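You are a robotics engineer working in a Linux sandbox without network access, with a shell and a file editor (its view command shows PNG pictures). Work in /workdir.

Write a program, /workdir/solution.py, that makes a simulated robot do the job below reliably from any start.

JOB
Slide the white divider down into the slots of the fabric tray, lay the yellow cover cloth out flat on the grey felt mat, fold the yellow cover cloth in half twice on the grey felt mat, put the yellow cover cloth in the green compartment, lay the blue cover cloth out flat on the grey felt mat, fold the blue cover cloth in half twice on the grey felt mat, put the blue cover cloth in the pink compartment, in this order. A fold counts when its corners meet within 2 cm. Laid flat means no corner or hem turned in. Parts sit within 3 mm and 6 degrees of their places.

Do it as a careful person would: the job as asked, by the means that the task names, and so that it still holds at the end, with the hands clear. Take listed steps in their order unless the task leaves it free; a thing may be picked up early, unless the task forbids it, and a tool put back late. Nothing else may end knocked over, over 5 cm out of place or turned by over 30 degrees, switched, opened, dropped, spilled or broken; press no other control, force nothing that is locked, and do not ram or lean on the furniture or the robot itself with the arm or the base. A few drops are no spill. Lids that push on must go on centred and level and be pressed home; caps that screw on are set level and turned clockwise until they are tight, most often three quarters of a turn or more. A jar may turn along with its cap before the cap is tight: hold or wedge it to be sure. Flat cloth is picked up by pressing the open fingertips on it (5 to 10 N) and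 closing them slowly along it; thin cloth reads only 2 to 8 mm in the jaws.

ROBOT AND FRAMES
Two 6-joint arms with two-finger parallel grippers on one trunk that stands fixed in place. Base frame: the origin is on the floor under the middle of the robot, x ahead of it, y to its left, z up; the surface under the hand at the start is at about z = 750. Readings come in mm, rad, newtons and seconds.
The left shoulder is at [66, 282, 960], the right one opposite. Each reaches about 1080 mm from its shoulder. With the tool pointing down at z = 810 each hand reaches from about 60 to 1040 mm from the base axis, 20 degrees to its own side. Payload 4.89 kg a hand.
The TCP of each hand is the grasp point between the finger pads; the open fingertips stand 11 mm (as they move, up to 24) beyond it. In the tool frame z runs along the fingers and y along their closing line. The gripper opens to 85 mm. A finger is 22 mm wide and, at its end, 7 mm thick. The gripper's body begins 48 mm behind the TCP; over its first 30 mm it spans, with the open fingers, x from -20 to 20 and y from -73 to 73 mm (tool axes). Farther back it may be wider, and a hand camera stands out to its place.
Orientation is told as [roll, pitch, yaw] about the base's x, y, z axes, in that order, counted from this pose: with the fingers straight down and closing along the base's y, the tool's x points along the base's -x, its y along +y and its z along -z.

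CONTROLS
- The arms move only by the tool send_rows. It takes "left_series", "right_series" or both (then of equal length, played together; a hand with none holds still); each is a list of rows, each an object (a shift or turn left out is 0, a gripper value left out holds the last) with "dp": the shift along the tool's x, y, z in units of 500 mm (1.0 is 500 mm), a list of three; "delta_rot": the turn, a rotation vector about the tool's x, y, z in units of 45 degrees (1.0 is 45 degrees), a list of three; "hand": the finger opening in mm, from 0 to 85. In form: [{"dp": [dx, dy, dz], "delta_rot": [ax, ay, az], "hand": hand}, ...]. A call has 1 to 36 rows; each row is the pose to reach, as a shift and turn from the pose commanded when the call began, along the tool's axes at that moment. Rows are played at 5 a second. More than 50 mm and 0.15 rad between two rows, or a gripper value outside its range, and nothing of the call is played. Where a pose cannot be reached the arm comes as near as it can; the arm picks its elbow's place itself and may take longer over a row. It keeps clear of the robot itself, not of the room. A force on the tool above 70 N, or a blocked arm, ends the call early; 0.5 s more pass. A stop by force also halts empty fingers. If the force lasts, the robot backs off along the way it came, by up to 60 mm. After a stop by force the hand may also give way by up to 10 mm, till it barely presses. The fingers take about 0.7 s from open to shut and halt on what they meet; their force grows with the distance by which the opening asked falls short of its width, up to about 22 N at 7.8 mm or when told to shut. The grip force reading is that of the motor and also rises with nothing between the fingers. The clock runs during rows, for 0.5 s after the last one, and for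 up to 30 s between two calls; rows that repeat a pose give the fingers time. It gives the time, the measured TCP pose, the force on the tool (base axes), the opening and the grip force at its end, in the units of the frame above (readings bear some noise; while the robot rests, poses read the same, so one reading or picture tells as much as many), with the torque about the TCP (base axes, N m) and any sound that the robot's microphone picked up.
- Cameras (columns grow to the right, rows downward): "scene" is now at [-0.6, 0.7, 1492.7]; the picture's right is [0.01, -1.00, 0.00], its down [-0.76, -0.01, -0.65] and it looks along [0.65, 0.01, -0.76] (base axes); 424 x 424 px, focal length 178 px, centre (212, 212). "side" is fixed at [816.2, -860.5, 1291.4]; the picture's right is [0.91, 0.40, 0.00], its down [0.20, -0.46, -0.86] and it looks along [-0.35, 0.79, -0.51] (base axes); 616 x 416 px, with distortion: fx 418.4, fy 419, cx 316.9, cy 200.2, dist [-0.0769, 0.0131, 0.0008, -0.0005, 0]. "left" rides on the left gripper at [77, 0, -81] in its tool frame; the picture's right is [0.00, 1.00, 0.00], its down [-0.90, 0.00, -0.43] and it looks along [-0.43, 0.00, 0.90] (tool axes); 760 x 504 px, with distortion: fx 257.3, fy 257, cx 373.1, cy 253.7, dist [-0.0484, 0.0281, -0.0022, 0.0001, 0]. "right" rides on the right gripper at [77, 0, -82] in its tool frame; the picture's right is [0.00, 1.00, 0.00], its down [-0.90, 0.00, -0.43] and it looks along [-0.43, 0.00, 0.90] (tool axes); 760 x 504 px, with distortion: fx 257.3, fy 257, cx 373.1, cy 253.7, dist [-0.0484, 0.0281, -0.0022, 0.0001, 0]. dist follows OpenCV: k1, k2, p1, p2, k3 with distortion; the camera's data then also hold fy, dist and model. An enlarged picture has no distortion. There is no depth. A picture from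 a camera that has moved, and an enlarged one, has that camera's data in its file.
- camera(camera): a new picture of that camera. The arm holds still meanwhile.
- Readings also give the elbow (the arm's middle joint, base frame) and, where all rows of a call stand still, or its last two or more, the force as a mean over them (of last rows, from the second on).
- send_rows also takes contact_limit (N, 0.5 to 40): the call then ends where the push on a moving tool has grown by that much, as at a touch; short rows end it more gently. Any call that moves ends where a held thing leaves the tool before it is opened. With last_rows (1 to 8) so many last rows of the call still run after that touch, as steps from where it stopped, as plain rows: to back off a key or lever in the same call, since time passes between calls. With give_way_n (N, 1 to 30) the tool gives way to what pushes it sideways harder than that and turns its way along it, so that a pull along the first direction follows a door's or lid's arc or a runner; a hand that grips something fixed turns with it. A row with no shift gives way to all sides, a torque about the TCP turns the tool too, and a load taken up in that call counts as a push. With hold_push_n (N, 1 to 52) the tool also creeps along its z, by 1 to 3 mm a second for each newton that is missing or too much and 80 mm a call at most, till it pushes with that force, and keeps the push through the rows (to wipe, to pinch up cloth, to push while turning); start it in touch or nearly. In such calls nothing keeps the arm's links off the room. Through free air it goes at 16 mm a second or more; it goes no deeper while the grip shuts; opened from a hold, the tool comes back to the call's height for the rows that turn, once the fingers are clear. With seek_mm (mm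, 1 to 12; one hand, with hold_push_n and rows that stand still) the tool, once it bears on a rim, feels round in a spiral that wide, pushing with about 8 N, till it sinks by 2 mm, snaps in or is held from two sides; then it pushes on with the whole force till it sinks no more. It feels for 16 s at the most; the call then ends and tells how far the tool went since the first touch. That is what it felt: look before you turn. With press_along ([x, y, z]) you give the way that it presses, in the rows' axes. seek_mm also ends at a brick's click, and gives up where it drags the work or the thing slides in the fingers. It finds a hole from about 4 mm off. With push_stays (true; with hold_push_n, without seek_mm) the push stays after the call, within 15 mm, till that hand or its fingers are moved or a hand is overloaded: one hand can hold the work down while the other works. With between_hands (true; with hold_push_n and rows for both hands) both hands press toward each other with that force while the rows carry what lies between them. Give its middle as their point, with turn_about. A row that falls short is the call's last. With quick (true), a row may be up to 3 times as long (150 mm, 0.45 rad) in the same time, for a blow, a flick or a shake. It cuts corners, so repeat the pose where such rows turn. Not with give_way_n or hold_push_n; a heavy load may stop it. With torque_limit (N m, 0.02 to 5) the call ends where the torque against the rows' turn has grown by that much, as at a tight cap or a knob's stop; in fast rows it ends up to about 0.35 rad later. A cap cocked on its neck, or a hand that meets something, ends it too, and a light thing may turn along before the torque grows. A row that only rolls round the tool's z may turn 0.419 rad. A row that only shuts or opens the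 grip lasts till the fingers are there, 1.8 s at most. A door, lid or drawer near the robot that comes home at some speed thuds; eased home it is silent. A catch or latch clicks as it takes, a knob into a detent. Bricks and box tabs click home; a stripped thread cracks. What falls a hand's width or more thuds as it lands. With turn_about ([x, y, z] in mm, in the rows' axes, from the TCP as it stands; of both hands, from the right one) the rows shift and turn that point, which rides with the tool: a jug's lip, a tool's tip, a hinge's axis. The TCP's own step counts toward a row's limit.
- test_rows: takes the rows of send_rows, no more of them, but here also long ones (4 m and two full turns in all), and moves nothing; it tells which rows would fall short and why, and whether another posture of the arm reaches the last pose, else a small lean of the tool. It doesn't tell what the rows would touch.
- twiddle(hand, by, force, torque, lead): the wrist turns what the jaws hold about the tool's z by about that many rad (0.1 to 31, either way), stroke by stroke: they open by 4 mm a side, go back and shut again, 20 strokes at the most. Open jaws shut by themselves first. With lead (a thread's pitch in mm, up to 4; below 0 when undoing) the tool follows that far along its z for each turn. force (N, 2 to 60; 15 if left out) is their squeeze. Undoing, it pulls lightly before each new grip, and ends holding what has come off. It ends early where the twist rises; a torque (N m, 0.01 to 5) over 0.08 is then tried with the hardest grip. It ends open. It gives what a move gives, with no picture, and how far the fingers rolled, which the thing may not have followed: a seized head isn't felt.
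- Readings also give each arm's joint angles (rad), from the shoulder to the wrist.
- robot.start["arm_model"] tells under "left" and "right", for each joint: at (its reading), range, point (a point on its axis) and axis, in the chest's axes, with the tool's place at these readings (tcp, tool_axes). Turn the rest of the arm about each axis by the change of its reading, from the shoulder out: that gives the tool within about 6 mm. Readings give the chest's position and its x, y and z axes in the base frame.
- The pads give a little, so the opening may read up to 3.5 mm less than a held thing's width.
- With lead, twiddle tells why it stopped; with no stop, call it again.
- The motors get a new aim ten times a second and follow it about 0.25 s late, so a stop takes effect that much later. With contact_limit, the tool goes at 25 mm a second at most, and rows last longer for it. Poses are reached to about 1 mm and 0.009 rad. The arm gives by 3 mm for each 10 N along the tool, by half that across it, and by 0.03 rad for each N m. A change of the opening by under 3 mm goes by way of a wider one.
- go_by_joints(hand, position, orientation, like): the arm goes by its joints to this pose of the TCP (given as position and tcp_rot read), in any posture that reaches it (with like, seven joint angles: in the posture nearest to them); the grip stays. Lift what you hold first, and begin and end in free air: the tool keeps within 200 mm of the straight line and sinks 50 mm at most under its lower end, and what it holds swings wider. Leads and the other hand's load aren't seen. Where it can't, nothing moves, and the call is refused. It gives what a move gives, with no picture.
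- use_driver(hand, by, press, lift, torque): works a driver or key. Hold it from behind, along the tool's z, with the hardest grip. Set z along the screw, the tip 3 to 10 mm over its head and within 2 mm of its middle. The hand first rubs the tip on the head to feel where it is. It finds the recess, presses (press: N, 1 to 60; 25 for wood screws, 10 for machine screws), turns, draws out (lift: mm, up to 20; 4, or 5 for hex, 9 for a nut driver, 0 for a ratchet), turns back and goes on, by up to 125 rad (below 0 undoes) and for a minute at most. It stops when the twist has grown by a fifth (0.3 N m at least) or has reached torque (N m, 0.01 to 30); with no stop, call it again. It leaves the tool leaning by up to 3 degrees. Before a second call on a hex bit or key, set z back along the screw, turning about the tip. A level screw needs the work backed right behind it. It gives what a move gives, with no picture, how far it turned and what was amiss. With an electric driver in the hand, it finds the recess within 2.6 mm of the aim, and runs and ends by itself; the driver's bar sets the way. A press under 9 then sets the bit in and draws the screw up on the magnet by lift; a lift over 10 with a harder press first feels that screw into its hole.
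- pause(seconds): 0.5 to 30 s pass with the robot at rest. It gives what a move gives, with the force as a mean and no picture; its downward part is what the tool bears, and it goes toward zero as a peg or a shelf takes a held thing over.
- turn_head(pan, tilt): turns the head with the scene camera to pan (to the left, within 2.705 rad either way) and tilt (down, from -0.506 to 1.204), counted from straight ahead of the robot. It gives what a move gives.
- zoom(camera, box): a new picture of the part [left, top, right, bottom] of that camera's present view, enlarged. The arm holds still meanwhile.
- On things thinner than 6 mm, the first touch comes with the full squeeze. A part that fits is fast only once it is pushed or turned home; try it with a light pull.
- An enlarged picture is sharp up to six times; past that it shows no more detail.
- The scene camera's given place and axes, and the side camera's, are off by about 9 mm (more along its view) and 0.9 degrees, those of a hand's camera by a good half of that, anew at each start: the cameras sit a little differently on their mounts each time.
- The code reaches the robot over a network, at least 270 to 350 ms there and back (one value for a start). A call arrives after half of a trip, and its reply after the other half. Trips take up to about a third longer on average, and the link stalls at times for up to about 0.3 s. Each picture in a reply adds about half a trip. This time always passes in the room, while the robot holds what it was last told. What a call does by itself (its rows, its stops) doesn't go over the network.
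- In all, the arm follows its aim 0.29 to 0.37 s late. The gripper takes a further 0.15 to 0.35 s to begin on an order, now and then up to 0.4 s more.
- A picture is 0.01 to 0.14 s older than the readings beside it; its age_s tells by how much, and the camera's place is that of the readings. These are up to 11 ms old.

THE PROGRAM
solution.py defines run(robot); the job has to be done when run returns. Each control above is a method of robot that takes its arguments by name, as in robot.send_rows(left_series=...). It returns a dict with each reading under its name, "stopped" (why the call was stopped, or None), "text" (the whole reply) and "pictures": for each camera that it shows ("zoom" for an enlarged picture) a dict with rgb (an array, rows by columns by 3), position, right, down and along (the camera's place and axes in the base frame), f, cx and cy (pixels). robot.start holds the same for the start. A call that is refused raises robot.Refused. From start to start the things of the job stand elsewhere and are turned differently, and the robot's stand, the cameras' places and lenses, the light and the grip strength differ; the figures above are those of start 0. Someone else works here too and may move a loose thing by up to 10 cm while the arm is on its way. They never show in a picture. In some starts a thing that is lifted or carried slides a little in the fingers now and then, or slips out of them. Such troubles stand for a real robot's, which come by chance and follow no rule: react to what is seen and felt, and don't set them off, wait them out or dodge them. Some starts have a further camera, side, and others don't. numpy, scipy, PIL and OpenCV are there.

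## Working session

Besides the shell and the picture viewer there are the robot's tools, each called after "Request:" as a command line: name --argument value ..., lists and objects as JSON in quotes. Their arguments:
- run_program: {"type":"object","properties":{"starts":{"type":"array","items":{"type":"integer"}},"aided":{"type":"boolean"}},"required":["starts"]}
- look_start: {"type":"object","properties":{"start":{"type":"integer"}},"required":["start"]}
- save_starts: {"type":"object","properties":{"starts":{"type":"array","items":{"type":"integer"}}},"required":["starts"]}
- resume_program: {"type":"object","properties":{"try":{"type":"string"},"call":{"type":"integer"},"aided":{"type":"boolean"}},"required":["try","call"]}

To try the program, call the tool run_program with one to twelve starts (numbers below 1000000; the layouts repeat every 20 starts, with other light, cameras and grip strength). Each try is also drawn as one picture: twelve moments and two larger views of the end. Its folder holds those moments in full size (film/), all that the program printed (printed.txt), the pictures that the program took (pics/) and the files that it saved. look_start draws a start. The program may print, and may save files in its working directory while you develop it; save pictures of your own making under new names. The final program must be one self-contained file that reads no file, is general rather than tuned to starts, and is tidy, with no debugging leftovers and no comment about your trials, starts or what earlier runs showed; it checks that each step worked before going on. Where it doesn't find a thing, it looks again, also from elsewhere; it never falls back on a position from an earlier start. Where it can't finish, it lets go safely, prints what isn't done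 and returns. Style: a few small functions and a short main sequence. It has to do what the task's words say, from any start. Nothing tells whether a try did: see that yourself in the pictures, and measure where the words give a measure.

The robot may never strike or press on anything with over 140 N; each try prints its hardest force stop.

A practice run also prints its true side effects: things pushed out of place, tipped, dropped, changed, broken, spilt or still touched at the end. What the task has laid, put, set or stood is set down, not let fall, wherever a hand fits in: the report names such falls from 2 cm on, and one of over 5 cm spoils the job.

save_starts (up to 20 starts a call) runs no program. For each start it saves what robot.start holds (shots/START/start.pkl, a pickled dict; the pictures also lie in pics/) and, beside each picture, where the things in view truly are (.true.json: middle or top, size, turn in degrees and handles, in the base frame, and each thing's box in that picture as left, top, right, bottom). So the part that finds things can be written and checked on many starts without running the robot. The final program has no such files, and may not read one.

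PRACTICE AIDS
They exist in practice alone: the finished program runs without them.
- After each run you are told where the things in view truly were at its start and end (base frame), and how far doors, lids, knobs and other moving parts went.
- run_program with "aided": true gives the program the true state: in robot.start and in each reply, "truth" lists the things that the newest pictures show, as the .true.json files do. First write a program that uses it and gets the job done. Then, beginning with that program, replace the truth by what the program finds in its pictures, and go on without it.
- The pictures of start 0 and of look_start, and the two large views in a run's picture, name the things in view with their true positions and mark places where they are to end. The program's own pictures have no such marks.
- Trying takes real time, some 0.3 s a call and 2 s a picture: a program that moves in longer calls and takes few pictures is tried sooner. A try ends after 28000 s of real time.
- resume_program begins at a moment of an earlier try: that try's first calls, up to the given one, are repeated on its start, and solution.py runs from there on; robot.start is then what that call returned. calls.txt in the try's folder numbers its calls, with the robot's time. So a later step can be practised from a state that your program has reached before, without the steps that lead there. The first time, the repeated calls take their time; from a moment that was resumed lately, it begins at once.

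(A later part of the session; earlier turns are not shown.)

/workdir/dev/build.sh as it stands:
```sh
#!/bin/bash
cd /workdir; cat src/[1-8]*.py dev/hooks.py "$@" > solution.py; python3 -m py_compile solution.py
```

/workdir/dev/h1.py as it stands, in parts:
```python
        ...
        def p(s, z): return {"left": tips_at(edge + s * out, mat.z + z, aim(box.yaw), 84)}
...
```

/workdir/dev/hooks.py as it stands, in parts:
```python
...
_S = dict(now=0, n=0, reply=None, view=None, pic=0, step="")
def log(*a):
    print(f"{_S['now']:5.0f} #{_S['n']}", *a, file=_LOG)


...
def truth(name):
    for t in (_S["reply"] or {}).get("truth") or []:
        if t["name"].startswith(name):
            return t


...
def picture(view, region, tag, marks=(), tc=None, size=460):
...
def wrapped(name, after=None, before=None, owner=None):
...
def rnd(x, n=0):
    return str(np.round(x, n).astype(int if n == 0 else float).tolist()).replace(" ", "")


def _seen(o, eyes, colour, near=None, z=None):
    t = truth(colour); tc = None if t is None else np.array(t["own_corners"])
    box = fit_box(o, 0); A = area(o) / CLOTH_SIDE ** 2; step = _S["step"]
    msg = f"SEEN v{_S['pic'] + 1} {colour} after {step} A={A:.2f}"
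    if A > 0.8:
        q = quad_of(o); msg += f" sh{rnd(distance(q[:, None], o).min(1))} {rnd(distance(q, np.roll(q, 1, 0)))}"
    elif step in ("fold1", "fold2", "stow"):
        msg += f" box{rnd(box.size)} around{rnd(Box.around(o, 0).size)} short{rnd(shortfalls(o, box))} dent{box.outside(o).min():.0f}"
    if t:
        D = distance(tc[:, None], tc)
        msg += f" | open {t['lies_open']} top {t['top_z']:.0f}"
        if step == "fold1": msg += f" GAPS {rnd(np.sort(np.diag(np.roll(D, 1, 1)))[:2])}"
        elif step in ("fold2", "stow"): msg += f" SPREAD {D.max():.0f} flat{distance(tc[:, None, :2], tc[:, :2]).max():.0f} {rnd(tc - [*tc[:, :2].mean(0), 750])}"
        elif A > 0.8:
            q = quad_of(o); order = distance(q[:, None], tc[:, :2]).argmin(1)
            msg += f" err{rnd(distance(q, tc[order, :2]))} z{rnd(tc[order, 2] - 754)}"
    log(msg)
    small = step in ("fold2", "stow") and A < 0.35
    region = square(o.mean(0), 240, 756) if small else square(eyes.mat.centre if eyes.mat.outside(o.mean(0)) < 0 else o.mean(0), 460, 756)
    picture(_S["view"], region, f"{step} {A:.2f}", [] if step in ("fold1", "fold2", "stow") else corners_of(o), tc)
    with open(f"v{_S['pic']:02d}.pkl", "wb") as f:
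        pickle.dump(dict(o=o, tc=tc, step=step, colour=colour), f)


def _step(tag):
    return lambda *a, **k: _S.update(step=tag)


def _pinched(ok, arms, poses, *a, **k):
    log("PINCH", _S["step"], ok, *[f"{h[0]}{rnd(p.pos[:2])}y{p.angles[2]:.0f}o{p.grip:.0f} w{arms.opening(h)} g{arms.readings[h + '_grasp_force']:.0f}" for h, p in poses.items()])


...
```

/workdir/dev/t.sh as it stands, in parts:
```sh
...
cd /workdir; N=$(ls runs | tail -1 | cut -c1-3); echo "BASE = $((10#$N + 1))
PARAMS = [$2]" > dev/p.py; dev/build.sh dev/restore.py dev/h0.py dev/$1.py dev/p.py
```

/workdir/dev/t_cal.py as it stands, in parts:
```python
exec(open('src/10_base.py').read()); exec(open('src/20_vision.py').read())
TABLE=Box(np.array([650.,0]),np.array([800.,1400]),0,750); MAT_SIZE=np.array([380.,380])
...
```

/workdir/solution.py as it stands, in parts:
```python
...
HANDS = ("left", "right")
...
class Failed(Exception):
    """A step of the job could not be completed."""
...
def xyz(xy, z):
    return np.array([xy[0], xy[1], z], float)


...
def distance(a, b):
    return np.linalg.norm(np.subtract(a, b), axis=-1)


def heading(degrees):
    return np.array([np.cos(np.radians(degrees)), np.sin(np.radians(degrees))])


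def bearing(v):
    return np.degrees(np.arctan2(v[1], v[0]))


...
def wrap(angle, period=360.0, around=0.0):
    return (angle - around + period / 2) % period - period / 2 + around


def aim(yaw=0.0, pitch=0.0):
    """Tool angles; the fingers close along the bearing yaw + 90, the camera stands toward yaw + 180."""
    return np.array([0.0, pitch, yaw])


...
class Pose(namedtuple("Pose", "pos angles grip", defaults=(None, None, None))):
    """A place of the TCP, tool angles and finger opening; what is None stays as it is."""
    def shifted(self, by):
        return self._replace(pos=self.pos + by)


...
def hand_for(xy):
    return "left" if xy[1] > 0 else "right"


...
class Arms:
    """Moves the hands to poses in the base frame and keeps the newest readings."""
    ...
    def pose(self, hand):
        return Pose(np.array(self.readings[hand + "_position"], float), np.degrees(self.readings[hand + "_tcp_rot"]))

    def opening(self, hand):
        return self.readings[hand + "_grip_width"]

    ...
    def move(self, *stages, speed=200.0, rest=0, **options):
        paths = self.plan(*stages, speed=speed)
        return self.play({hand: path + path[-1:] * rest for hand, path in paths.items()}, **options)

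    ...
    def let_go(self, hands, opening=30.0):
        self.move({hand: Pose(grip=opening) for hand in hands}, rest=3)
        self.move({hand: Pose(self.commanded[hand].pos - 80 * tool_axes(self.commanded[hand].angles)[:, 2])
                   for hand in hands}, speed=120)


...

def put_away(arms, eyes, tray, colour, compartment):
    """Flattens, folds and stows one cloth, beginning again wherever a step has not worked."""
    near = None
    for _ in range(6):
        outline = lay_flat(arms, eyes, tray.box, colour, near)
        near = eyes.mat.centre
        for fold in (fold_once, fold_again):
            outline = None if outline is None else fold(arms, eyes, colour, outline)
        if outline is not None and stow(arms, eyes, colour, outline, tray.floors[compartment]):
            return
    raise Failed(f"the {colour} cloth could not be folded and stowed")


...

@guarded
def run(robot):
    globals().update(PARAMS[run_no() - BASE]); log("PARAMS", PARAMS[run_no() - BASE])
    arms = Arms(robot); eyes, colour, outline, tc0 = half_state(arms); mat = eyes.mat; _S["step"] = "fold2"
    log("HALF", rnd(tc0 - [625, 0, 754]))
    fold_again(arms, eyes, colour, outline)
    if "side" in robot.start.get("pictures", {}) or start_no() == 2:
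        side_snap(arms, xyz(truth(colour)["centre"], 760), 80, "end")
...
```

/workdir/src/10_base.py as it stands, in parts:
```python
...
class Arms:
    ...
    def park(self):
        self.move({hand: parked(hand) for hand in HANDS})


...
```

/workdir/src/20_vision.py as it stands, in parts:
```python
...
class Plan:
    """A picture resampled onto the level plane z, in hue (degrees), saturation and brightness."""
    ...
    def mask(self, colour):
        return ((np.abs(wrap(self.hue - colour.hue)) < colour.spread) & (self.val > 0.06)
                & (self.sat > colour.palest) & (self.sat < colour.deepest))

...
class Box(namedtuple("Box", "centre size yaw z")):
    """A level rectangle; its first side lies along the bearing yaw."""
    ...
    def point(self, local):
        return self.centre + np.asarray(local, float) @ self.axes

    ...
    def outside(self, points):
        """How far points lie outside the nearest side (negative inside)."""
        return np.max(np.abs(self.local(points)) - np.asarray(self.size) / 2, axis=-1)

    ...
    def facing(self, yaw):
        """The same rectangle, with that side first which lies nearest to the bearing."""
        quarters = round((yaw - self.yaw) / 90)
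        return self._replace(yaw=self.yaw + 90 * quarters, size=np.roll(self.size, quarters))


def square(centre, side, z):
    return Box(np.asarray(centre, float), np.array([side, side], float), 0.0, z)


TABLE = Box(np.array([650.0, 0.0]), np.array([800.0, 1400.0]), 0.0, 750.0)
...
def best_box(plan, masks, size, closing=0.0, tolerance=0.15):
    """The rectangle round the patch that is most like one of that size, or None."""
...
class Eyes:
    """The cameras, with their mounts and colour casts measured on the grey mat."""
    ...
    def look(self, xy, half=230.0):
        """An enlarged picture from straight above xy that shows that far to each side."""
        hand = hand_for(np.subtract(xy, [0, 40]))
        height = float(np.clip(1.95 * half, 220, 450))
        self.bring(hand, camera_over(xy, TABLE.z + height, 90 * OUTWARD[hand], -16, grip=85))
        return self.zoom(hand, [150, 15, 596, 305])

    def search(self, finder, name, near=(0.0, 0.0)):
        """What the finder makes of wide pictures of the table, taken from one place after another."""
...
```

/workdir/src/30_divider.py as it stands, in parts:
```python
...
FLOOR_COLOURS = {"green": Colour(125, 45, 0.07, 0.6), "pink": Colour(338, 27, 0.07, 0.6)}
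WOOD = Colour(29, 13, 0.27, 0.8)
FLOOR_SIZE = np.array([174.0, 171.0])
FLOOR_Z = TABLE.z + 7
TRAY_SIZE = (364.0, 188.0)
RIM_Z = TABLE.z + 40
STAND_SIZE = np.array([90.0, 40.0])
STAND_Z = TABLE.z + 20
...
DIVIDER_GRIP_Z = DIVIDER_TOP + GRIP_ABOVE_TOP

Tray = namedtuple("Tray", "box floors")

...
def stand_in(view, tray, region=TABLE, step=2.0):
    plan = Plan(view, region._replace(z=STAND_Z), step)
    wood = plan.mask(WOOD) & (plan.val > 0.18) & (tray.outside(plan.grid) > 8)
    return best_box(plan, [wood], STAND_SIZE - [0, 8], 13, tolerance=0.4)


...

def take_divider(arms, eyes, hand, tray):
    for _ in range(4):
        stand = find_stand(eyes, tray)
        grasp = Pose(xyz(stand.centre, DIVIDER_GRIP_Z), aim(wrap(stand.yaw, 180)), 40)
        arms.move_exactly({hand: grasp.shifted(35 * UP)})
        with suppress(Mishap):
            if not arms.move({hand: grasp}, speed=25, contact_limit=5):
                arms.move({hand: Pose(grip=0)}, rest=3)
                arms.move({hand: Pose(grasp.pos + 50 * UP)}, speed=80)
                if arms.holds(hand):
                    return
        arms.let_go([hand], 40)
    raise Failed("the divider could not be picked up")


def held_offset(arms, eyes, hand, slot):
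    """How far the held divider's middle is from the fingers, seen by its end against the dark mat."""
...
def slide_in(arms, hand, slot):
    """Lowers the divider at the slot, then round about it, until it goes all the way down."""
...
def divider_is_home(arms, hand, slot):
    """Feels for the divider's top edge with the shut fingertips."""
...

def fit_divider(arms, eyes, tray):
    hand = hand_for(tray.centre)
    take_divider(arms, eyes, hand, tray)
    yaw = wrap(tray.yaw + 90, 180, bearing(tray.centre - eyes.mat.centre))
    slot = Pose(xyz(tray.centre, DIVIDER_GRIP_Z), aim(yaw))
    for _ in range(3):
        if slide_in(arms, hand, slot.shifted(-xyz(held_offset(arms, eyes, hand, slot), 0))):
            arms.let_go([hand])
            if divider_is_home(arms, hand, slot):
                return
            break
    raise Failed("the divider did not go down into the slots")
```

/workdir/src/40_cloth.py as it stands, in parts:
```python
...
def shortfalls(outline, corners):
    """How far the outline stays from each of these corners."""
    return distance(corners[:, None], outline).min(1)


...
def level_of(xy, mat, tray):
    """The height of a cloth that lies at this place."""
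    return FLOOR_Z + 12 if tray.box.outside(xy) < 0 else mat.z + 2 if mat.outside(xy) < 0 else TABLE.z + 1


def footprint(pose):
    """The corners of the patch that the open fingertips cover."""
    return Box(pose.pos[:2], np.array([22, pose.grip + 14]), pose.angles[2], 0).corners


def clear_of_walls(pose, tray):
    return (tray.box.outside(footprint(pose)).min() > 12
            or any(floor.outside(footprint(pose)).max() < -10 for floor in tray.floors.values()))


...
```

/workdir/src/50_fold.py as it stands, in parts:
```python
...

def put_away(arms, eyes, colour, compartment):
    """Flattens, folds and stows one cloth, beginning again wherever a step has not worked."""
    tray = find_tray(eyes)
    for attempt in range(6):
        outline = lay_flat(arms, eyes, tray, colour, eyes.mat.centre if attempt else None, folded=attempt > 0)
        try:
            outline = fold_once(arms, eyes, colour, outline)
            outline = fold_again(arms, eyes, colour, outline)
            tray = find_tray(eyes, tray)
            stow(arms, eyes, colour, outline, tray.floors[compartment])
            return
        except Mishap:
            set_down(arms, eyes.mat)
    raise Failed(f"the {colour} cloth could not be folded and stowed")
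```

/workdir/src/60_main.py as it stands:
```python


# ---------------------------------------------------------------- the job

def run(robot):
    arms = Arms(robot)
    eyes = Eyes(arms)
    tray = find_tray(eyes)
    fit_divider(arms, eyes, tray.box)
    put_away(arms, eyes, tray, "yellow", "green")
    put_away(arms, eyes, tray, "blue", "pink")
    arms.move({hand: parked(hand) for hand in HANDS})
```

```bash
cd /workdir; python3 - <<'E'
s=open('src/30_divider.py').read()
a=s.index('Tray = namedtuple'); b=s.index('def take_divider')
s=s[:a].rstrip("\n")+'''


def floor_of(tray, compartment):
    return Box(tray.point([FLOOR_PLACES[compartment], 0]), FLOOR_SIZE, tray.yaw, FLOOR_Z)


def tray_in(view, region, step, tolerance, known):
    """The tray by its two floors; one will do if it is known which way round the tray stands."""
    plan = Plan(view, region._replace(z=FLOOR_Z), step)
    floors = {name: floor for name, colour in FLOOR_COLOURS.items()
              if (floor := best_box(plan, [plan.mask(colour)], FLOOR_SIZE, 5, tolerance))}
    if len(floors) < (1 if known else 2):
        return None
    first, *second = floors.values()
    yaw = bearing(first.centre - second[0].centre) if second else first.facing(known.yaw).yaw
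    centre = np.mean([floor.centre - FLOOR_PLACES[name] * heading(yaw) for name, floor in floors.items()], axis=0)
    return Box(centre, TRAY_SIZE, yaw, FLOOR_Z)


def find_tray(eyes, known=None):
    return eyes.measure("tray", lambda view: tray_in(view, TABLE, 2.0, 0.25, known),
                        lambda view, near: tray_in(view, square(near, 480, FLOOR_Z), 0.7, 0.05, known),
                        140, known and known.centre)


def stand_in(view, tray, region, step, tolerance):
    plan = Plan(view, region._replace(z=STAND_Z), step)
    wood = plan.mask(WOOD) & (plan.val > 0.18) & (tray.outside(plan.grid) > 8)
    stand = best_box(plan, [wood], STAND_SIZE - [0, 8], 13, tolerance=0.4)
    return stand if stand and distance(stand.size, STAND_SIZE) < tolerance else None


def find_stand(eyes, tray):
    """The stand in which the divider waits."""
    return eyes.measure("divider's stand", lambda view: stand_in(view, tray, TABLE, 2.0, np.inf),
                        lambda view, near: stand_in(view, tray, square(near, 300, STAND_Z), 0.5, 4.0),
                        110, side=tray.centre)


'''+s[b:]
s=s.replace("TRAY_SIZE = (364.0, 188.0)\nRIM_Z = TABLE.z + 40\n","TRAY_SIZE = np.array([364.0, 188.0])\n")
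s=s.replace("FLOOR_Z = TABLE.z + 7\n","FLOOR_PLACES = {\"green\": 89.5, \"pink\": -89.5}\nFLOOR_Z = TABLE.z + 7\n")
a=s.index('def fit_divider')
s=s[:a]+'''def slot_of(tray, mat):
    """The pose of the hand that holds the divider at home in the tray."""
    return Pose(xyz(tray.centre, DIVIDER_GRIP_Z), aim(wrap(tray.yaw + 90, 180, bearing(tray.centre - mat.centre))))


def fit_divider(arms, eyes):
    """Slides the divider into its slots; gives the tray."""
    tray = find_tray(eyes)
    hand, slot = hand_for(tray.centre), slot_of(tray, eyes.mat)
    take_divider(arms, eyes, hand, tray)
    for _ in range(3):
        if slide_in(arms, hand, slot.shifted(-xyz(held_offset(arms, eyes, hand, slot), 0))):
            arms.let_go([hand])
            tray = find_tray(eyes, tray)
            if divider_is_home(arms, hand, slot_of(tray, eyes.mat)):
                return tray
            break
    raise Failed("the divider did not go down into the slots")
'''
open('src/30_divider.py','w').write(s)

s=open('src/20_vision.py').read()
s+='''
    def measure(self, name, roughly, finely, half, near=None, side=(0.0, 0.0)):
        """A thing's box as seen from straight above; it is searched for whenever it is not where expected."""
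        for attempt in range(6):
            near = self.search(roughly, name, side).centre if near is None else near
            found = finely(self.look(near, half + 15 * (attempt // 2)), near)
            if found and distance(found.centre, near) < 18:
                return found
            near = found and found.centre
        raise Failed(f"the {name} could not be measured")
'''
open('src/20_vision.py','w').write(s)

s=open('src/40_cloth.py').read()
s=s.replace("tray.box.outside","tray.outside").replace("any(floor.outside(footprint(pose)).max() < -10 for floor in tray.floors.values())","any(floor_of(tray, name).outside(footprint(pose)).max() < -10 for name in FLOOR_PLACES)")
open('src/40_cloth.py','w').write(s)
s=open('src/50_fold.py').read()
s=s.replace("def put_away(arms, eyes, colour, compartment):","def put_away(arms, eyes, tray, colour, compartment):")
s=s.replace('''has not worked."""
    tray = find_tray(eyes)
''','''has not worked; gives the tray."""
''')
s=s.replace("tray.floors[compartment])\n            return\n","floor_of(tray, compartment))\n            return tray\n")
open('src/50_fold.py','w').write(s)
open('src/60_main.py','w').write('''

# ---------------------------------------------------------------- the job

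CLOTHS = {"yellow": "green", "blue": "pink"}


def give_up(arms):
    """Sets down what the hands hold, where they stand, and takes them clear."""
    with suppress(Mishap):
        for hand in filter(arms.holds, HANDS):
            arms.move({hand: Pose(xyz(arms.commanded[hand].pos, TABLE.z + 35))}, speed=60, contact_limit=4)
    with suppress(Mishap):
        arms.let_go(HANDS)
        arms.park()


def run(robot):
    arms = Arms(robot)
    to_do = ["divider in the tray"] + [f"{colour} cloth in the {name} compartment" for colour, name in CLOTHS.items()]
    try:
        eyes = Eyes(arms)
        tray = fit_divider(arms, eyes)
        to_do.pop(0)
        for colour, compartment in CLOTHS.items():
            tray = put_away(arms, eyes, tray, colour, compartment)
            to_do.pop(0)
        arms.park()
    except (Failed, Mishap, robot.Refused) as trouble:
        give_up(arms)
        print(f"Stopped: {trouble}. Not done: {'; '.join(to_do) or 'nothing'}.")
''')

s=open('dev/hooks.py').read()
a=s.index('def _pinched')
s=s[:a]+'''def tried(name, tag=None):
    fn = globals()[name]
    @functools.wraps(fn)
    def w(*a, **k):
        if tag: _S["step"] = tag
        if _S["now"] > LIMIT: raise Failed("dev time limit")
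        try:
            r = fn(*a, **k)
        except Mishap as e:
            log("MISHAP", name, str(e)[:70], "w", a[0].opening("left"), a[0].opening("right"))
            if tag in ("fold1", "fold2", "stow"): log("RESULT", tag, False)
            raise
        if tag in ("fold1", "fold2", "stow"): log("RESULT", tag, True)
        return r
    globals()[name] = w


def _pinched(ok, arms, poses, *a, **k):
    log("PINCH", _S["step"], *[f"{h[0]}{rnd(p.pos[:2])}y{p.angles[2]:.0f}o{p.grip:.0f} w{arms.opening(h)} g{arms.readings[h + '_grasp_force']:.0f}" for h, p in poses.items()])


LIMIT = 1e9
wrapped("zoom", lambda v, *a, **k: _S.update(view=v), owner=Eyes)
wrapped("find_cloth", _seen)
wrapped("pinch", _pinched)
wrapped("stretch", lambda g, arms: log(f"STRETCH {g:.0f} w", arms.opening("left"), arms.opening("right")))
for _n, _t in (("draw", "draw"), ("smooth", "iron"), ("spread", "spread"), ("fold_once", "fold1"), ("fold_again", "fold2"), ("stow", "stow")):
    tried(_n, _t)
tried("take_end")
wrapped("lay_flat", before=_step("start"), after=lambda *a, **k: log("FLAT"))
wrapped("lower_lengths", lambda r, eyes, colour, box: log("EXCESS", rnd(np.array(list(r.values())) - box.size[0] / 2, 1)))
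wrapped("before_release", lambda r, arms: (picture(_S["view"], square([580, -40], 260, 758), "head"), log("LAID w", arms.opening("left"), arms.opening("right"))))
wrapped("find_tray", lambda t, eyes, *a: log("TRAY", rnd(t.centre, 1), round(t.yaw, 2), "mat", rnd(eyes.mat.centre, 1), round(eyes.mat.z, 1), "true", (truth("fabric") or {}).get("centre")))
wrapped("find_stand", lambda s, *a: log("STAND", rnd(s.centre, 1), round(s.yaw, 1), rnd(s.size, 1), "true", [(truth("white") or {}).get(k) for k in ("centre", "yaw")]))
wrapped("held_offset", lambda o, arms, *a: log("OFFSET", rnd(o, 1), "w", arms.opening("right")))
wrapped("slide_in", lambda r, arms, hand, slot: log("SLID", r, rnd(arms.pose(hand).pos - slot.pos, 1), arms.readings[hand + "_contact_force"]))
wrapped("divider_is_home", lambda r, *a: log("HOME", r))
wrapped("give_up", before=lambda *a: log("GIVEUP", __import__("traceback").format_exc()[-400:].replace("\\n", " | ")))
'''
s=s.replace("short{rnd(shortfalls(o, box))}","short{rnd(shortfalls(o, box.corners))}")
open('dev/hooks.py','w').write(s)
open('dev/build.sh','w').write('''#!/bin/bash
cd /workdir; cat src/[1-8]*.py dev/hooks.py "$@" > solution.py; python3 -m py_compile solution.py
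''')
open('dev/d1.py','w').write('''
@guarded
def run(robot):
    arms = Arms(robot)
    eyes = Eyes(arms)
    fit_divider(arms, eyes)
''')
E
dev/build.sh dev/d1.py; python3 -m pyflakes solution.py 2>&1 | head
```

```text
python3.13: No module named pyflakes
```

Request:
run_program --starts '[12,13,14,15,16,17,18,19,20,21,22,23]' --aided true

```text
start 12: the program ran to its end; ended at 94 s after 45 calls; force stops 0; side effects: none; picture: runs/092_start12/film.png
truly, at the start (base frame, mm): white divider middle [695.0, -488.0, 779.0], turned 18.0 degrees; yellow cover cloth middle [556.0, 307.0, 767.0], its own corners [[517.0, 301.0, 752.0], [539.0, 397.0, 751.0], [505.0, 247.0, 774.0], [600.0, 182.0, 751.0]], 27% lying open; grey felt mat top [625.0, -15.0, 754.0], turned -90.0 degrees; green compartment top [723.0, -315.0, 757.0], turned -90.0 degrees; blue cover cloth middle [750.0, 308.0, 766.0], its own corners [[645.0, 336.0, 751.0], [712.0, 268.0, 751.0], [785.0, 183.0, 751.0], [804.0, 389.0, 751.0]], 35% lying open; pink compartment top [544.0, -315.0, 757.0], turned -90.0 degrees; fabric tray middle [633.0, -315.0, 770.0], turned -90.0 degrees; slotted stand middle [695.0, -488.0, 760.0], turned -72.0 degrees
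truly, at the end (base frame, mm): white divider middle [633.0, -314.0, 780.0], turned -90.0 degrees; yellow cover cloth middle [556.0, 307.0, 767.0], its own corners [[517.0, 301.0, 752.0], [539.0, 397.0, 751.0], [505.0, 247.0, 774.0], [600.0, 182.0, 751.0]], 27% lying open; grey felt mat top [625.0, -15.0, 754.0], turned -90.0 degrees; green compartment top [723.0, -314.0, 757.0], turned -90.0 degrees; blue cover cloth middle [750.0, 308.0, 766.0], its own corners [[645.0, 336.0, 751.0], [712.0, 268.0, 751.0], [785.0, 183.0, 751.0], [804.0, 389.0, 751.0]], 35% lying open; pink compartment top [544.0, -315.0, 757.0], turned -90.0 degrees; fabric tray middle [634.0, -314.0, 770.0], turned -90.0 degrees; slotted stand middle [695.0, -488.0, 760.0], turned -72.0 degrees

start 13: the program ran to its end; ended at 95 s after 44 calls; force stops 0; side effects: none; picture: runs/092_start13/film.png
truly, at the start (base frame, mm): white divider middle [580.0, -469.0, 779.0], turned 2.0 degrees; yellow cover cloth middle [556.0, 307.0, 767.0], its own corners [[517.0, 301.0, 752.0], [540.0, 397.0, 751.0], [505.0, 247.0, 774.0], [600.0, 181.0, 751.0]], 27% lying open; grey felt mat top [625.0, -15.0, 754.0], turned -90.0 degrees; green compartment top [723.0, -315.0, 757.0], turned -90.0 degrees; blue cover cloth middle [750.0, 308.0, 766.0], its own corners [[645.0, 335.0, 751.0], [712.0, 268.0, 751.0], [785.0, 182.0, 751.0], [804.0, 389.0, 751.0]], 35% lying open; pink compartment top [544.0, -315.0, 757.0], turned -90.0 degrees; fabric tray middle [633.0, -315.0, 770.0], turned -90.0 degrees; slotted stand middle [580.0, -469.0, 760.0], turned -88.0 degrees; light switch rocker middle [1036.0, 200.0, 1143.0], turned to 7.0 degrees (shut -7.0, open 7.0)
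truly, at the end (base frame, mm): white divider middle [633.0, -315.0, 780.0], turned -90.0 degrees; yellow cover cloth middle [556.0, 307.0, 767.0], its own corners [[517.0, 301.0, 752.0], [540.0, 397.0, 751.0], [505.0, 247.0, 774.0], [600.0, 181.0, 751.0]], 27% lying open; grey felt mat top [625.0, -15.0, 754.0], turned -90.0 degrees; green compartment top [723.0, -315.0, 757.0], turned -90.0 degrees; blue cover cloth middle [750.0, 308.0, 766.0], its own corners [[645.0, 335.0, 751.0], [712.0, 268.0, 751.0], [785.0, 182.0, 751.0], [804.0, 389.0, 751.0]], 35% lying open; pink compartment top [544.0, -315.0, 757.0], turned -90.0 degrees; fabric tray middle [633.0, -315.0, 770.0], turned -90.0 degrees; slotted stand middle [580.0, -469.0, 760.0], turned -88.0 degrees
truly, parts that move: light switch rocker turns from -7 (shut) to 7 (open) degrees: 7 at the start, 7 to 7 on the way, 7 at the end

start 14: the program ran to its end; ended at 145 s after 64 calls; force stops 0; side effects: none; picture: runs/092_start14/film.png
truly, at the start (base frame, mm): white divider middle [642.0, -452.0, 779.0], turned 6.0 degrees; yellow cover cloth middle [556.0, 307.0, 767.0], its own corners [[517.0, 301.0, 752.0], [540.0, 397.0, 751.0], [505.0, 247.0, 774.0], [600.0, 181.0, 751.0]], 27% lying open; grey felt mat top [625.0, -15.0, 754.0], turned -90.0 degrees; green compartment top [723.0, -315.0, 757.0], turned -90.0 degrees; blue cover cloth middle [750.0, 308.0, 766.0], its own corners [[645.0, 335.0, 751.0], [712.0, 268.0, 751.0], [785.0, 182.0, 751.0], [804.0, 389.0, 751.0]], 35% lying open; pink compartment top [544.0, -315.0, 757.0], turned -90.0 degrees; fabric tray middle [633.0, -315.0, 770.0], turned -90.0 degrees; slotted stand middle [642.0, -452.0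, 760.0], turned -84.0 degrees; light switch rocker middle [1036.0, 200.0, 1143.0], turned to 7.0 degrees (shut -7.0, open 7.0)
truly, at the end (base frame, mm): white divider middle [642.0, -452.0, 779.0], turned 6.0 degrees; yellow cover cloth middle [556.0, 307.0, 767.0], its own corners [[517.0, 301.0, 752.0], [540.0, 397.0, 751.0], [505.0, 247.0, 774.0], [600.0, 181.0, 751.0]], 27% lying open; grey felt mat top [625.0, -15.0, 754.0], turned -90.0 degrees; green compartment top [723.0, -315.0, 757.0], turned -90.0 degrees; blue cover cloth middle [750.0, 308.0, 766.0], its own corners [[645.0, 335.0, 751.0], [712.0, 268.0, 751.0], [785.0, 182.0, 751.0], [804.0, 389.0, 751.0]], 35% lying open; pink compartment top [544.0, -315.0, 757.0], turned -90.0 degrees; slotted stand middle [642.0, -452.0, 760.0], turned -84.0 degrees
truly, parts that move: light switch rocker turns from -7 (shut) to 7 (open) degrees: 7 at the start, 7 to 7 on the way, 7 at the end

start 15: the program ran to its end; ended at 93 s after 47 calls; force stops 0; side effects: none; picture: runs/092_start15/film.png
truly, at the start (base frame, mm): white divider middle [591.0, -502.0, 779.0], turned -22.0 degrees; yellow cover cloth middle [556.0, 307.0, 767.0], its own corners [[517.0, 301.0, 752.0], [540.0, 397.0, 751.0], [505.0, 247.0, 774.0], [600.0, 181.0, 751.0]], 27% lying open; grey felt mat top [625.0, -15.0, 754.0], turned -90.0 degrees; green compartment top [723.0, -315.0, 757.0], turned -90.0 degrees; blue cover cloth middle [750.0, 308.0, 766.0], its own corners [[645.0, 335.0, 751.0], [712.0, 268.0, 751.0], [785.0, 182.0, 751.0], [804.0, 389.0, 751.0]], 35% lying open; pink compartment top [544.0, -315.0, 757.0], turned -90.0 degrees; fabric tray middle [633.0, -315.0, 770.0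], turned -90.0 degrees; light switch rocker middle [1036.0, 200.0, 1143.0], turned to 7.0 degrees (shut -7.0, open 7.0)
truly, at the end (base frame, mm): white divider middle [633.0, -315.0, 780.0], turned -90.0 degrees; yellow cover cloth middle [556.0, 307.0, 767.0], its own corners [[517.0, 301.0, 752.0], [540.0, 397.0, 751.0], [505.0, 247.0, 774.0], [600.0, 181.0, 751.0]], 27% lying open; grey felt mat top [625.0, -15.0, 754.0], turned -90.0 degrees; green compartment top [723.0, -315.0, 757.0], turned -90.0 degrees; blue cover cloth middle [750.0, 308.0, 766.0], its own corners [[645.0, 335.0, 751.0], [712.0, 268.0, 751.0], [785.0, 182.0, 751.0], [804.0, 389.0, 751.0]], 35% lying open; pink compartment top [544.0, -315.0, 757.0], turned -90.0 degrees; fabric tray middle [633.0, -315.0, 770.0], turned -90.0 degrees; slotted stand middle [591.0, -502.0, 760.0], turned -112.0 degrees
truly, parts that move: light switch rocker turns from -7 (shut) to 7 (open) degrees: 7 at the start, 7 to 7 on the way, 7 at the end

start 16: the program ran to its end; ended at 96 s after 46 calls; force stops 0; side effects: none; picture: runs/092_start16/film.png
truly, at the start (base frame, mm): white divider middle [559.0, -482.0, 779.0], turned 4.0 degrees; yellow cover cloth middle [556.0, 307.0, 767.0], its own corners [[517.0, 301.0, 752.0], [540.0, 397.0, 751.0], [505.0, 247.0, 774.0], [600.0, 181.0, 751.0]], 27% lying open; grey felt mat top [625.0, -15.0, 754.0], turned -90.0 degrees; green compartment top [723.0, -315.0, 757.0], turned -90.0 degrees; blue cover cloth middle [750.0, 308.0, 766.0], its own corners [[645.0, 335.0, 751.0], [712.0, 268.0, 751.0], [785.0, 182.0, 751.0], [804.0, 389.0, 751.0]], 35% lying open; pink compartment top [544.0, -315.0, 757.0],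 turned -90.0 degrees; fabric tray middle [633.0, -315.0, 770.0], turned -90.0 degrees; slotted stand middle [559.0, -482.0, 760.0], turned -86.0 degrees; light switch rocker middle [1036.0, 200.0, 1143.0], turned to 7.0 degrees (shut -7.0, open 7.0)
truly, at the end (base frame, mm): white divider middle [633.0, -314.0, 780.0], turned -90.0 degrees; yellow cover cloth middle [556.0, 307.0, 767.0], its own corners [[517.0, 301.0, 752.0], [540.0, 397.0, 751.0], [505.0, 247.0, 774.0], [600.0, 181.0, 751.0]], 27% lying open; grey felt mat top [625.0, -15.0, 754.0], turned -90.0 degrees; green compartment top [723.0, -315.0, 757.0], turned -90.0 degrees; blue cover cloth middle [750.0, 308.0, 766.0], its own corners [[645.0, 335.0, 751.0], [712.0, 268.0, 751.0], [785.0, 182.0, 751.0], [804.0, 389.0, 751.0]], 35% lying open; pink compartment top [544.0, -315.0, 757.0], turned -90.0 degrees; fabric tray middle [633.0, -315.0, 770.0], turned -90.0 degrees; slotted stand middle [559.0, -482.0, 760.0], turned -86.0 degrees
truly, parts that move: light switch rocker turns from -7 (shut) to 7 (open) degrees: 7 at the start, 7 to 7 on the way, 7 at the end

start 17: the program ran to its end; ended at 104 s after 50 calls; force stops 0; side effects: none; picture: runs/092_start17/film.png
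truly, at the start (base frame, mm): white divider middle [700.0, -464.0, 779.0], turned -22.0 degrees; yellow cover cloth middle [556.0, 307.0, 767.0], its own corners [[517.0, 301.0, 752.0], [539.0, 397.0, 751.0], [505.0, 247.0, 774.0], [600.0, 182.0, 751.0]], 27% lying open; grey felt mat top [625.0, -15.0, 754.0], turned -90.0 degrees; green compartment top [723.0, -315.0, 757.0], turned -90.0 degrees; blue cover cloth middle [750.0, 308.0, 766.0], its own corners [[645.0, 336.0, 751.0], [712.0, 268.0, 751.0], [785.0, 183.0, 751.0], [804.0, 389.0, 751.0]], 35% lying open; pink compartment top [544.0, -315.0, 757.0], turned -90.0 degrees; fabric tray middle [633.0, -315.0, 770.0], turned -90.0 degrees; slotted stand middle [700.0, -464.0, 760.0], turned -112.0 degrees
truly, at the end (base frame, mm): white divider middle [633.0, -316.0, 780.0], turned -90.0 degrees; yellow cover cloth middle [556.0, 307.0, 767.0], its own corners [[517.0, 301.0, 752.0], [539.0, 397.0, 751.0], [505.0, 247.0, 774.0], [600.0, 182.0, 751.0]], 27% lying open; grey felt mat top [625.0, -15.0, 754.0], turned -90.0 degrees; green compartment top [723.0, -315.0, 757.0], turned -90.0 degrees; blue cover cloth middle [750.0, 308.0, 766.0], its own corners [[645.0, 336.0, 751.0], [712.0, 268.0, 751.0], [785.0, 183.0, 751.0], [804.0, 389.0, 751.0]], 35% lying open; pink compartment top [544.0, -315.0, 757.0], turned -90.0 degrees; fabric tray middle [633.0, -315.0, 770.0], turned -90.0 degrees; slotted stand middle [700.0, -464.0, 760.0], turned -112.0 degrees

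start 18: the program ran to its end; ended at 99 s after 49 calls; force stops 0; side effects: none; picture: runs/092_start18/film.png
truly, at the start (base frame, mm): white divider middle [578.0, -483.0, 779.0], turned -9.0 degrees; yellow cover cloth middle [556.0, 307.0, 767.0], its own corners [[517.0, 301.0, 752.0], [540.0, 397.0, 751.0], [505.0, 247.0, 774.0], [600.0, 181.0, 751.0]], 27% lying open; grey felt mat top [625.0, -15.0, 754.0], turned -90.0 degrees; green compartment top [723.0, -315.0, 757.0], turned -90.0 degrees; blue cover cloth middle [750.0, 308.0, 766.0], its own corners [[645.0, 335.0, 751.0], [712.0, 268.0, 751.0], [785.0, 182.0, 751.0], [804.0, 389.0, 751.0]], 35% lying open; pink compartment top [544.0, -315.0, 757.0], turned -90.0 degrees; fabric tray middle [633.0, -315.0, 770.0], turned -90.0 degrees; slotted stand middle [578.0, -483.0, 760.0], turned -99.0 degrees
truly, at the end (base frame, mm): white divider middle [633.0, -317.0, 780.0], turned -90.0 degrees; yellow cover cloth middle [556.0, 307.0, 767.0], its own corners [[517.0, 301.0, 752.0], [540.0, 397.0, 751.0], [505.0, 247.0, 774.0], [600.0, 181.0, 751.0]], 27% lying open; grey felt mat top [625.0, -15.0, 754.0], turned -90.0 degrees; green compartment top [722.0, -316.0, 757.0], turned -90.0 degrees; blue cover cloth middle [750.0, 308.0, 766.0], its own corners [[645.0, 335.0, 751.0], [712.0, 268.0, 751.0], [785.0, 182.0, 751.0], [804.0, 389.0, 751.0]], 35% lying open; pink compartment top [543.0, -316.0, 757.0], turned -90.0 degrees; fabric tray middle [633.0, -316.0, 770.0], turned -90.0 degrees; slotted stand middle [578.0, -484.0, 760.0], turned -99.0 degrees

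start 19: the program ran to its end; ended at 93 s after 48 calls; force stops 0; side effects: none; picture: runs/092_start19/film.png
truly, at the start (base frame, mm): white divider middle [626.0, -496.0, 779.0], turned -15.0 degrees; yellow cover cloth middle [556.0, 307.0, 767.0], its own corners [[517.0, 301.0, 752.0], [540.0, 397.0, 751.0], [505.0, 247.0, 774.0], [600.0, 181.0, 751.0]], 27% lying open; grey felt mat top [625.0, -15.0, 754.0], turned -90.0 degrees; green compartment top [723.0, -315.0, 757.0], turned -90.0 degrees; blue cover cloth middle [750.0, 308.0, 766.0], its own corners [[645.0, 335.0, 751.0], [712.0, 268.0, 751.0], [785.0, 182.0, 751.0], [804.0, 389.0, 751.0]], 35% lying open; pink compartment top [544.0, -315.0, 757.0], turned -90.0 degrees; fabric tray middle [633.0, -315.0, 770.0], turned -90.0 degrees; light switch rocker middle [1036.0, 200.0, 1143.0], turned to 7.0 degrees (shut -7.0, open 7.0)
truly, at the end (base frame, mm): white divider middle [633.0, -316.0, 780.0], turned -90.0 degrees; yellow cover cloth middle [556.0, 307.0, 767.0], its own corners [[517.0, 301.0, 752.0], [540.0, 397.0, 751.0], [505.0, 247.0, 774.0], [600.0, 181.0, 751.0]], 27% lying open; grey felt mat top [625.0, -15.0, 754.0], turned -90.0 degrees; green compartment top [723.0, -315.0, 757.0], turned -90.0 degrees; blue cover cloth middle [750.0, 308.0, 766.0], its own corners [[645.0, 335.0, 751.0], [712.0, 268.0, 751.0], [785.0, 182.0, 751.0], [804.0, 389.0, 751.0]], 35% lying open; pink compartment top [544.0, -315.0, 757.0], turned -90.0 degrees; fabric tray middle [633.0, -315.0, 770.0], turned -90.0 degrees; slotted stand middle [626.0, -496.0, 760.0], turned -104.0 degrees
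truly, parts that move: light switch rocker turns from -7 (shut) to 7 (open) degrees: 7 at the start, 7 to 7 on the way, 7 at the end

start 20: the program ran to its end; ended at 93 s after 46 calls; force stops 0; side effects: none; picture: runs/092_start20/film.png
truly, at the start (base frame, mm): white divider middle [594.0, -469.0, 779.0], turned 9.0 degrees; yellow cover cloth middle [556.0, 307.0, 767.0], its own corners [[517.0, 301.0, 752.0], [539.0, 397.0, 751.0], [505.0, 247.0, 774.0], [600.0, 182.0, 751.0]], 27% lying open; grey felt mat top [625.0, -15.0, 754.0], turned -90.0 degrees; green compartment top [723.0, -315.0, 757.0], turned -90.0 degrees; blue cover cloth middle [750.0, 308.0, 766.0], its own corners [[645.0, 336.0, 751.0], [712.0, 268.0, 751.0], [785.0, 183.0, 751.0], [804.0, 389.0, 751.0]], 35% lying open; pink compartment top [544.0, -315.0, 757.0], turned -90.0 degrees; fabric tray middle [633.0, -315.0, 770.0], turned -90.0 degrees; slotted stand middle [594.0, -469.0, 760.0], turned -81.0 degrees; light switch rocker middle [1035.0, 200.0, 1143.0], turned to 7.0 degrees (shut -7.0, open 7.0)
truly, at the end (base frame, mm): white divider middle [634.0, -316.0, 780.0], turned -90.0 degrees; yellow cover cloth middle [556.0, 307.0, 767.0], its own corners [[517.0, 301.0, 752.0], [539.0, 397.0, 751.0], [505.0, 247.0, 774.0], [600.0, 182.0, 751.0]], 27% lying open; grey felt mat top [625.0, -15.0, 754.0], turned -90.0 degrees; green compartment top [723.0, -315.0, 757.0], turned -90.0 degrees; blue cover cloth middle [750.0, 308.0, 766.0], its own corners [[645.0, 336.0, 751.0], [712.0, 268.0, 751.0], [785.0, 183.0, 751.0], [804.0, 389.0, 751.0]], 35% lying open; pink compartment top [544.0, -315.0, 757.0], turned -90.0 degrees; fabric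 tray middle [634.0, -315.0, 770.0], turned -90.0 degrees; slotted stand middle [594.0, -469.0, 760.0], turned -82.0 degrees
truly, parts that move: light switch rocker turns from -7 (shut) to 7 (open) degrees: 7 at the start, 7 to 7 on the way, 7 at the end

start 21: the program ran to its end; ended at 103 s after 55 calls; force stops 0; side effects: none; picture: runs/092_start21/film.png
truly, at the start (base frame, mm): white divider middle [688.0, -492.0, 779.0], turned -10.0 degrees; yellow cover cloth middle [556.0, 307.0, 767.0], its own corners [[517.0, 301.0, 752.0], [540.0, 397.0, 751.0], [505.0, 247.0, 774.0], [600.0, 181.0, 751.0]], 27% lying open; grey felt mat top [625.0, -15.0, 754.0], turned -90.0 degrees; green compartment top [723.0, -315.0, 757.0], turned -90.0 degrees; blue cover cloth middle [750.0, 308.0, 766.0], its own corners [[645.0, 335.0, 751.0], [712.0, 268.0, 751.0], [785.0, 182.0, 751.0], [804.0, 389.0, 751.0]], 35% lying open; pink compartment top [544.0, -315.0, 757.0], turned -90.0 degrees; fabric tray middle [633.0, -315.0, 770.0], turned -90.0 degrees; slotted stand middle [688.0, -492.0, 760.0], turned -100.0 degrees
truly, at the end (base frame, mm): white divider middle [632.0, -314.0, 780.0], turned -90.0 degrees; yellow cover cloth middle [556.0, 307.0, 767.0], its own corners [[517.0, 301.0, 752.0], [540.0, 397.0, 751.0], [505.0, 247.0, 774.0], [600.0, 181.0, 751.0]], 27% lying open; grey felt mat top [625.0, -15.0, 754.0], turned -90.0 degrees; green compartment top [722.0, -314.0, 757.0], turned -90.0 degrees; blue cover cloth middle [750.0, 308.0, 766.0], its own corners [[645.0, 335.0, 751.0], [712.0, 268.0, 751.0], [785.0, 182.0, 751.0], [804.0, 389.0, 751.0]], 35% lying open; pink compartment top [543.0, -314.0,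 757.0], turned -90.0 degrees; fabric tray middle [632.0, -314.0, 770.0], turned -90.0 degrees; slotted stand middle [688.0, -492.0, 760.0], turned -100.0 degrees

start 22: the program ran to its end; ended at 96 s after 48 calls; force stops 0; side effects: none; picture: runs/092_start22/film.png
truly, at the start (base frame, mm): white divider middle [615.0, -475.0, 779.0], turned -13.0 degrees; yellow cover cloth middle [556.0, 307.0, 767.0], its own corners [[517.0, 301.0, 752.0], [540.0, 397.0, 751.0], [505.0, 247.0, 774.0], [600.0, 181.0, 751.0]], 27% lying open; grey felt mat top [625.0, -15.0, 754.0], turned -90.0 degrees; green compartment top [723.0, -315.0, 757.0], turned -90.0 degrees; blue cover cloth middle [750.0, 308.0, 766.0], its own corners [[645.0, 335.0, 751.0], [712.0, 268.0, 751.0], [785.0, 182.0, 751.0], [804.0, 389.0, 751.0]], 35% lying open; pink compartment top [544.0, -315.0, 757.0], turned -90.0 degrees; fabric tray middle [633.0, -315.0, 770.0], turned -90.0 degrees; slotted stand middle [615.0, -475.0, 760.0], turned -103.0 degrees
truly, at the end (base frame, mm): white divider middle [634.0, -316.0, 780.0], turned -90.0 degrees; yellow cover cloth middle [556.0, 307.0, 767.0], its own corners [[517.0, 301.0, 752.0], [540.0, 397.0, 751.0], [505.0, 247.0, 774.0], [600.0, 181.0, 751.0]], 27% lying open; grey felt mat top [625.0, -15.0, 754.0], turned -90.0 degrees; green compartment top [724.0, -315.0, 757.0], turned -90.0 degrees; blue cover cloth middle [750.0, 308.0, 766.0], its own corners [[645.0, 335.0, 751.0], [712.0, 268.0, 751.0], [785.0, 182.0, 751.0], [804.0, 389.0, 751.0]], 35% lying open; pink compartment top [545.0, -315.0, 757.0], turned -90.0 degrees; fabric tray middle [634.0, -315.0, 770.0], turned -90.0 degrees; slotted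 stand middle [615.0, -475.0, 760.0], turned -103.0 degrees

start 23: the program ran to its end; ended at 96 s after 48 calls; force stops 0; side effects: none; picture: runs/092_start23/film.png
truly, at the start (base frame, mm): white divider middle [711.0, -483.0, 779.0], turned 28.0 degrees; yellow cover cloth middle [556.0, 307.0, 767.0], its own corners [[517.0, 301.0, 752.0], [540.0, 397.0, 751.0], [505.0, 247.0, 774.0], [600.0, 181.0, 751.0]], 27% lying open; grey felt mat top [625.0, -15.0, 754.0], turned -90.0 degrees; green compartment top [723.0, -315.0, 757.0], turned -90.0 degrees; blue cover cloth middle [750.0, 308.0, 766.0], its own corners [[645.0, 335.0, 751.0], [712.0, 268.0, 751.0], [785.0, 182.0, 751.0], [804.0, 389.0, 751.0]], 35% lying open; pink compartment top [544.0, -315.0, 757.0], turned -90.0 degrees; fabric tray middle [633.0, -315.0, 770.0], turned -90.0 degrees; slotted stand middle [711.0, -483.0, 760.0], turned -62.0 degrees; light switch rocker middle [1036.0, 200.0, 1143.0], turned to 7.0 degrees (shut -7.0, open 7.0)
truly, at the end (base frame, mm): white divider middle [633.0, -316.0, 780.0], turned -90.0 degrees; yellow cover cloth middle [556.0, 307.0, 767.0], its own corners [[517.0, 301.0, 752.0], [540.0, 397.0, 751.0], [505.0, 247.0, 774.0], [600.0, 181.0, 751.0]], 27% lying open; grey felt mat top [625.0, -15.0, 754.0], turned -90.0 degrees; green compartment top [723.0, -315.0, 757.0], turned -90.0 degrees; blue cover cloth middle [750.0, 308.0, 766.0], its own corners [[645.0, 335.0, 751.0], [712.0, 268.0, 751.0], [785.0, 182.0, 751.0], [804.0, 389.0, 751.0]], 35% lying open; pink compartment top [544.0, -315.0, 757.0], turned -90.0 degrees; fabric tray middle [633.0, -315.0, 770.0], turned -90.0 degrees; slotted stand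 middle [711.0, -483.0, 760.0], turned -62.0 degrees
truly, parts that move: light switch rocker turns from -7 (shut) to 7 (open) degrees: 7 at the start, 7 to 7 on the way, 7 at the end
```

```bash
cd /workdir; for d in $(ls -d runs/* | tail -12); do echo ${d#runs/} $(grep -v "END\|TRAY" $d/log.txt | cut -c7-150 | tr '\n' ' ') $(grep TRAY $d/log.txt | awk '{print $1, $4, $5}'); done
```

```text
092_start12 #28 STAND [694.6,-488.4] 18.3 [89.1,39.8] true [[695.0, -488.0, 779.0], 18.0] #34 OFFSET [-0.0,-1.1] w 4.6 #37 SLID True [0.3,1.0,0.6] [1.2, -0.6, 0.6] #45 HOME True 48 [633.1,-315.0] -0.05 86 [633.4,-314.9] -0.01
092_start13 #28 STAND [580.2,-468.8] 2.3 [88.6,39.7] true [[580.0, -469.0, 779.0], 2.0] #34 OFFSET [0.0,0.5] w 4.6 #36 SLID True [-0.1,-0.1,0.8] [0.8, -0.2, 0.3] #44 HOME True 49 [633.6,-315.2] -0.12 86 [633.4,-315.3] -0.2
092_start14 #64 EXC Traceback (most recent call last): "solution.py", line 1292, in run (Logged(robot)) ^^^^^^^^^^^^^^^ "solution.py", line 1401, in run t_divider(arms, eyes) ~~~~~~~~~^^^^^^^^^^^^ "solution.py", line 633, in fit_divider ke_divider(arms, eyes, hand, tray) ~~~~~~~~~~^^^^^^^^^^^^^^^^^^^^^^^^ "solution.py", line 573, in take_divider and = find_stand(eyes, tray) "solution.py", line 1320, in w = fn(*a, **k) "solution.py", line 566, in find_stand turn eyes.measure("divider's stand", lambda view: stand_in(view, tray, TABLE, 2.0, np.inf), ~~~~~~~~~~~~^^^^^^^^^^^^^^^^^^^^^^^^^^^^^^^^^^^^^^^^^^^^^^^^^^^^^^^^^^^^^^^^^^^^^^^^^^ lambda view, near: stand_in(view, tray, square(near, 300, STAND_Z), 0.5, 4.0), ^^^^^^^^^^^^^^^^^^^^^^^^^^^^^^^^^^^^^^^^^^^^^^^^^^^^^^^^^^^^^^^^^^^^^^^^^^^^^^ 110, side=tray.centre) ^^^^^^^^^^^^^^^^^^^^^^ "solution.py", line 515, in measure ise Failed(f"the {name} could not be measured") ath>.Failed: the divider's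 stand could not be measured 46 [632.6,-315.3] 0.08
092_start15 #28 STAND [591.8,-501.9] -21.8 [88.8,39.6] true [[591.0, -502.0, 779.0], -22.0] #34 OFFSET [-0.0,0.7] w 4.8 #39 SLID True [-0.4,0.1,1.2] [-0.6, 0.6, 0.4] #47 HOME True 47 [633.6,-314.9] 0.17 84 [633.6,-314.8] 0.14
092_start16 #28 STAND [558.2,-482.5] 3.8 [88.0,39.6] true [[559.0, -482.0, 779.0], 4.0] #35 OFFSET [-0.0,-1.0] w 5.0 #38 SLID True [-0.1,1.0,0.2] [0.3, -0.1, 0.7] #46 HOME True 48 [632.6,-315.1] -0.11 87 [632.7,-315.3] -0.12
092_start17 #28 STAND [699.5,-464.5] -21.9 [88.7,39.5] true [[700.0, -464.0, 779.0], -22.0] #34 OFFSET [0.0,-0.8] w 5.0 #42 SLID True [0.6,-1.1,0.5] [0.8, 0.0, -0.6] #50 HOME True 49 [632.4,-315.1] 0.03 94 [632.8,-315.8] 0.07
092_start18 #28 STAND [577.6,-484.3] -8.4 [88.6,39.8] true [[578.0, -483.0, 779.0], -9.0] #34 OFFSET [0.0,-0.7] w 4.6 #41 SLID True [0.8,-1.9,3.1] [-0.3, 0.8, -0.7] #49 HOME True 47 [632.8,-315.7] 0.27 90 [633.1,-316.6] 0.26
092_start19 #28 STAND [626.5,-495.8] -14.6 [88.5,39.6] true [[626.0, -496.0, 779.0], -15.0] #35 OFFSET [-0.0,0.4] w 4.9 #40 SLID True [0.2,-1.1,1.3] [0.1, -0.3, 1.4] #48 HOME True 47 [633.3,-315.1] 0.08 85 [633.4,-315.2] 0.12
092_start20 #28 STAND [594.0,-469.3] 8.5 [89.0,39.8] true [[594.0, -469.0, 779.0], 9.0] #35 OFFSET [-0.0,0.4] w 4.7 #38 SLID True [0.3,-0.9,0.5] [0.4, 0.4, 0.6] #46 HOME True 46 [633.7,-314.9] 0.07 84 [634.0,-315.0] 0.07
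092_start21 #28 STAND [688.4,-492.1] -10.3 [89.0,39.9] true [[688.0, -492.0, 779.0], -10.0] #35 OFFSET [0.0,1.0] w 4.8 #47 SLID True [-0.8,2.4,7.6] [-0.1, 0.9, -0.1] #55 HOME True 46 [632.7,-315.1] -0.05 95 [633.0,-314.0] -0.08
092_start22 #28 STAND [615.1,-475.3] -12.9 [88.8,39.7] true [[615.0, -475.0, 779.0], -13.0] #37 OFFSET [-0.0,1.6] w 5.1 #40 SLID True [1.6,-0.4,1.7] [-0.1, -0.2, 1.2] #48 HOME True 47 [633.1,-315.0] 0.09 88 [634.4,-314.9] 0.07
092_start23 #28 STAND [710.3,-484.3] 28.3 [88.4,39.8] true [[711.0, -483.0, 779.0], 28.0] #37 OFFSET [0.0,-1.4] w 4.6 #40 SLID True [0.3,-0.7,1.1] [-0.4, 0.0, -0.8] #48 HOME True 46 [633.0,-315.6] 0.24 87 [633.1,-315.7] 0.25
```

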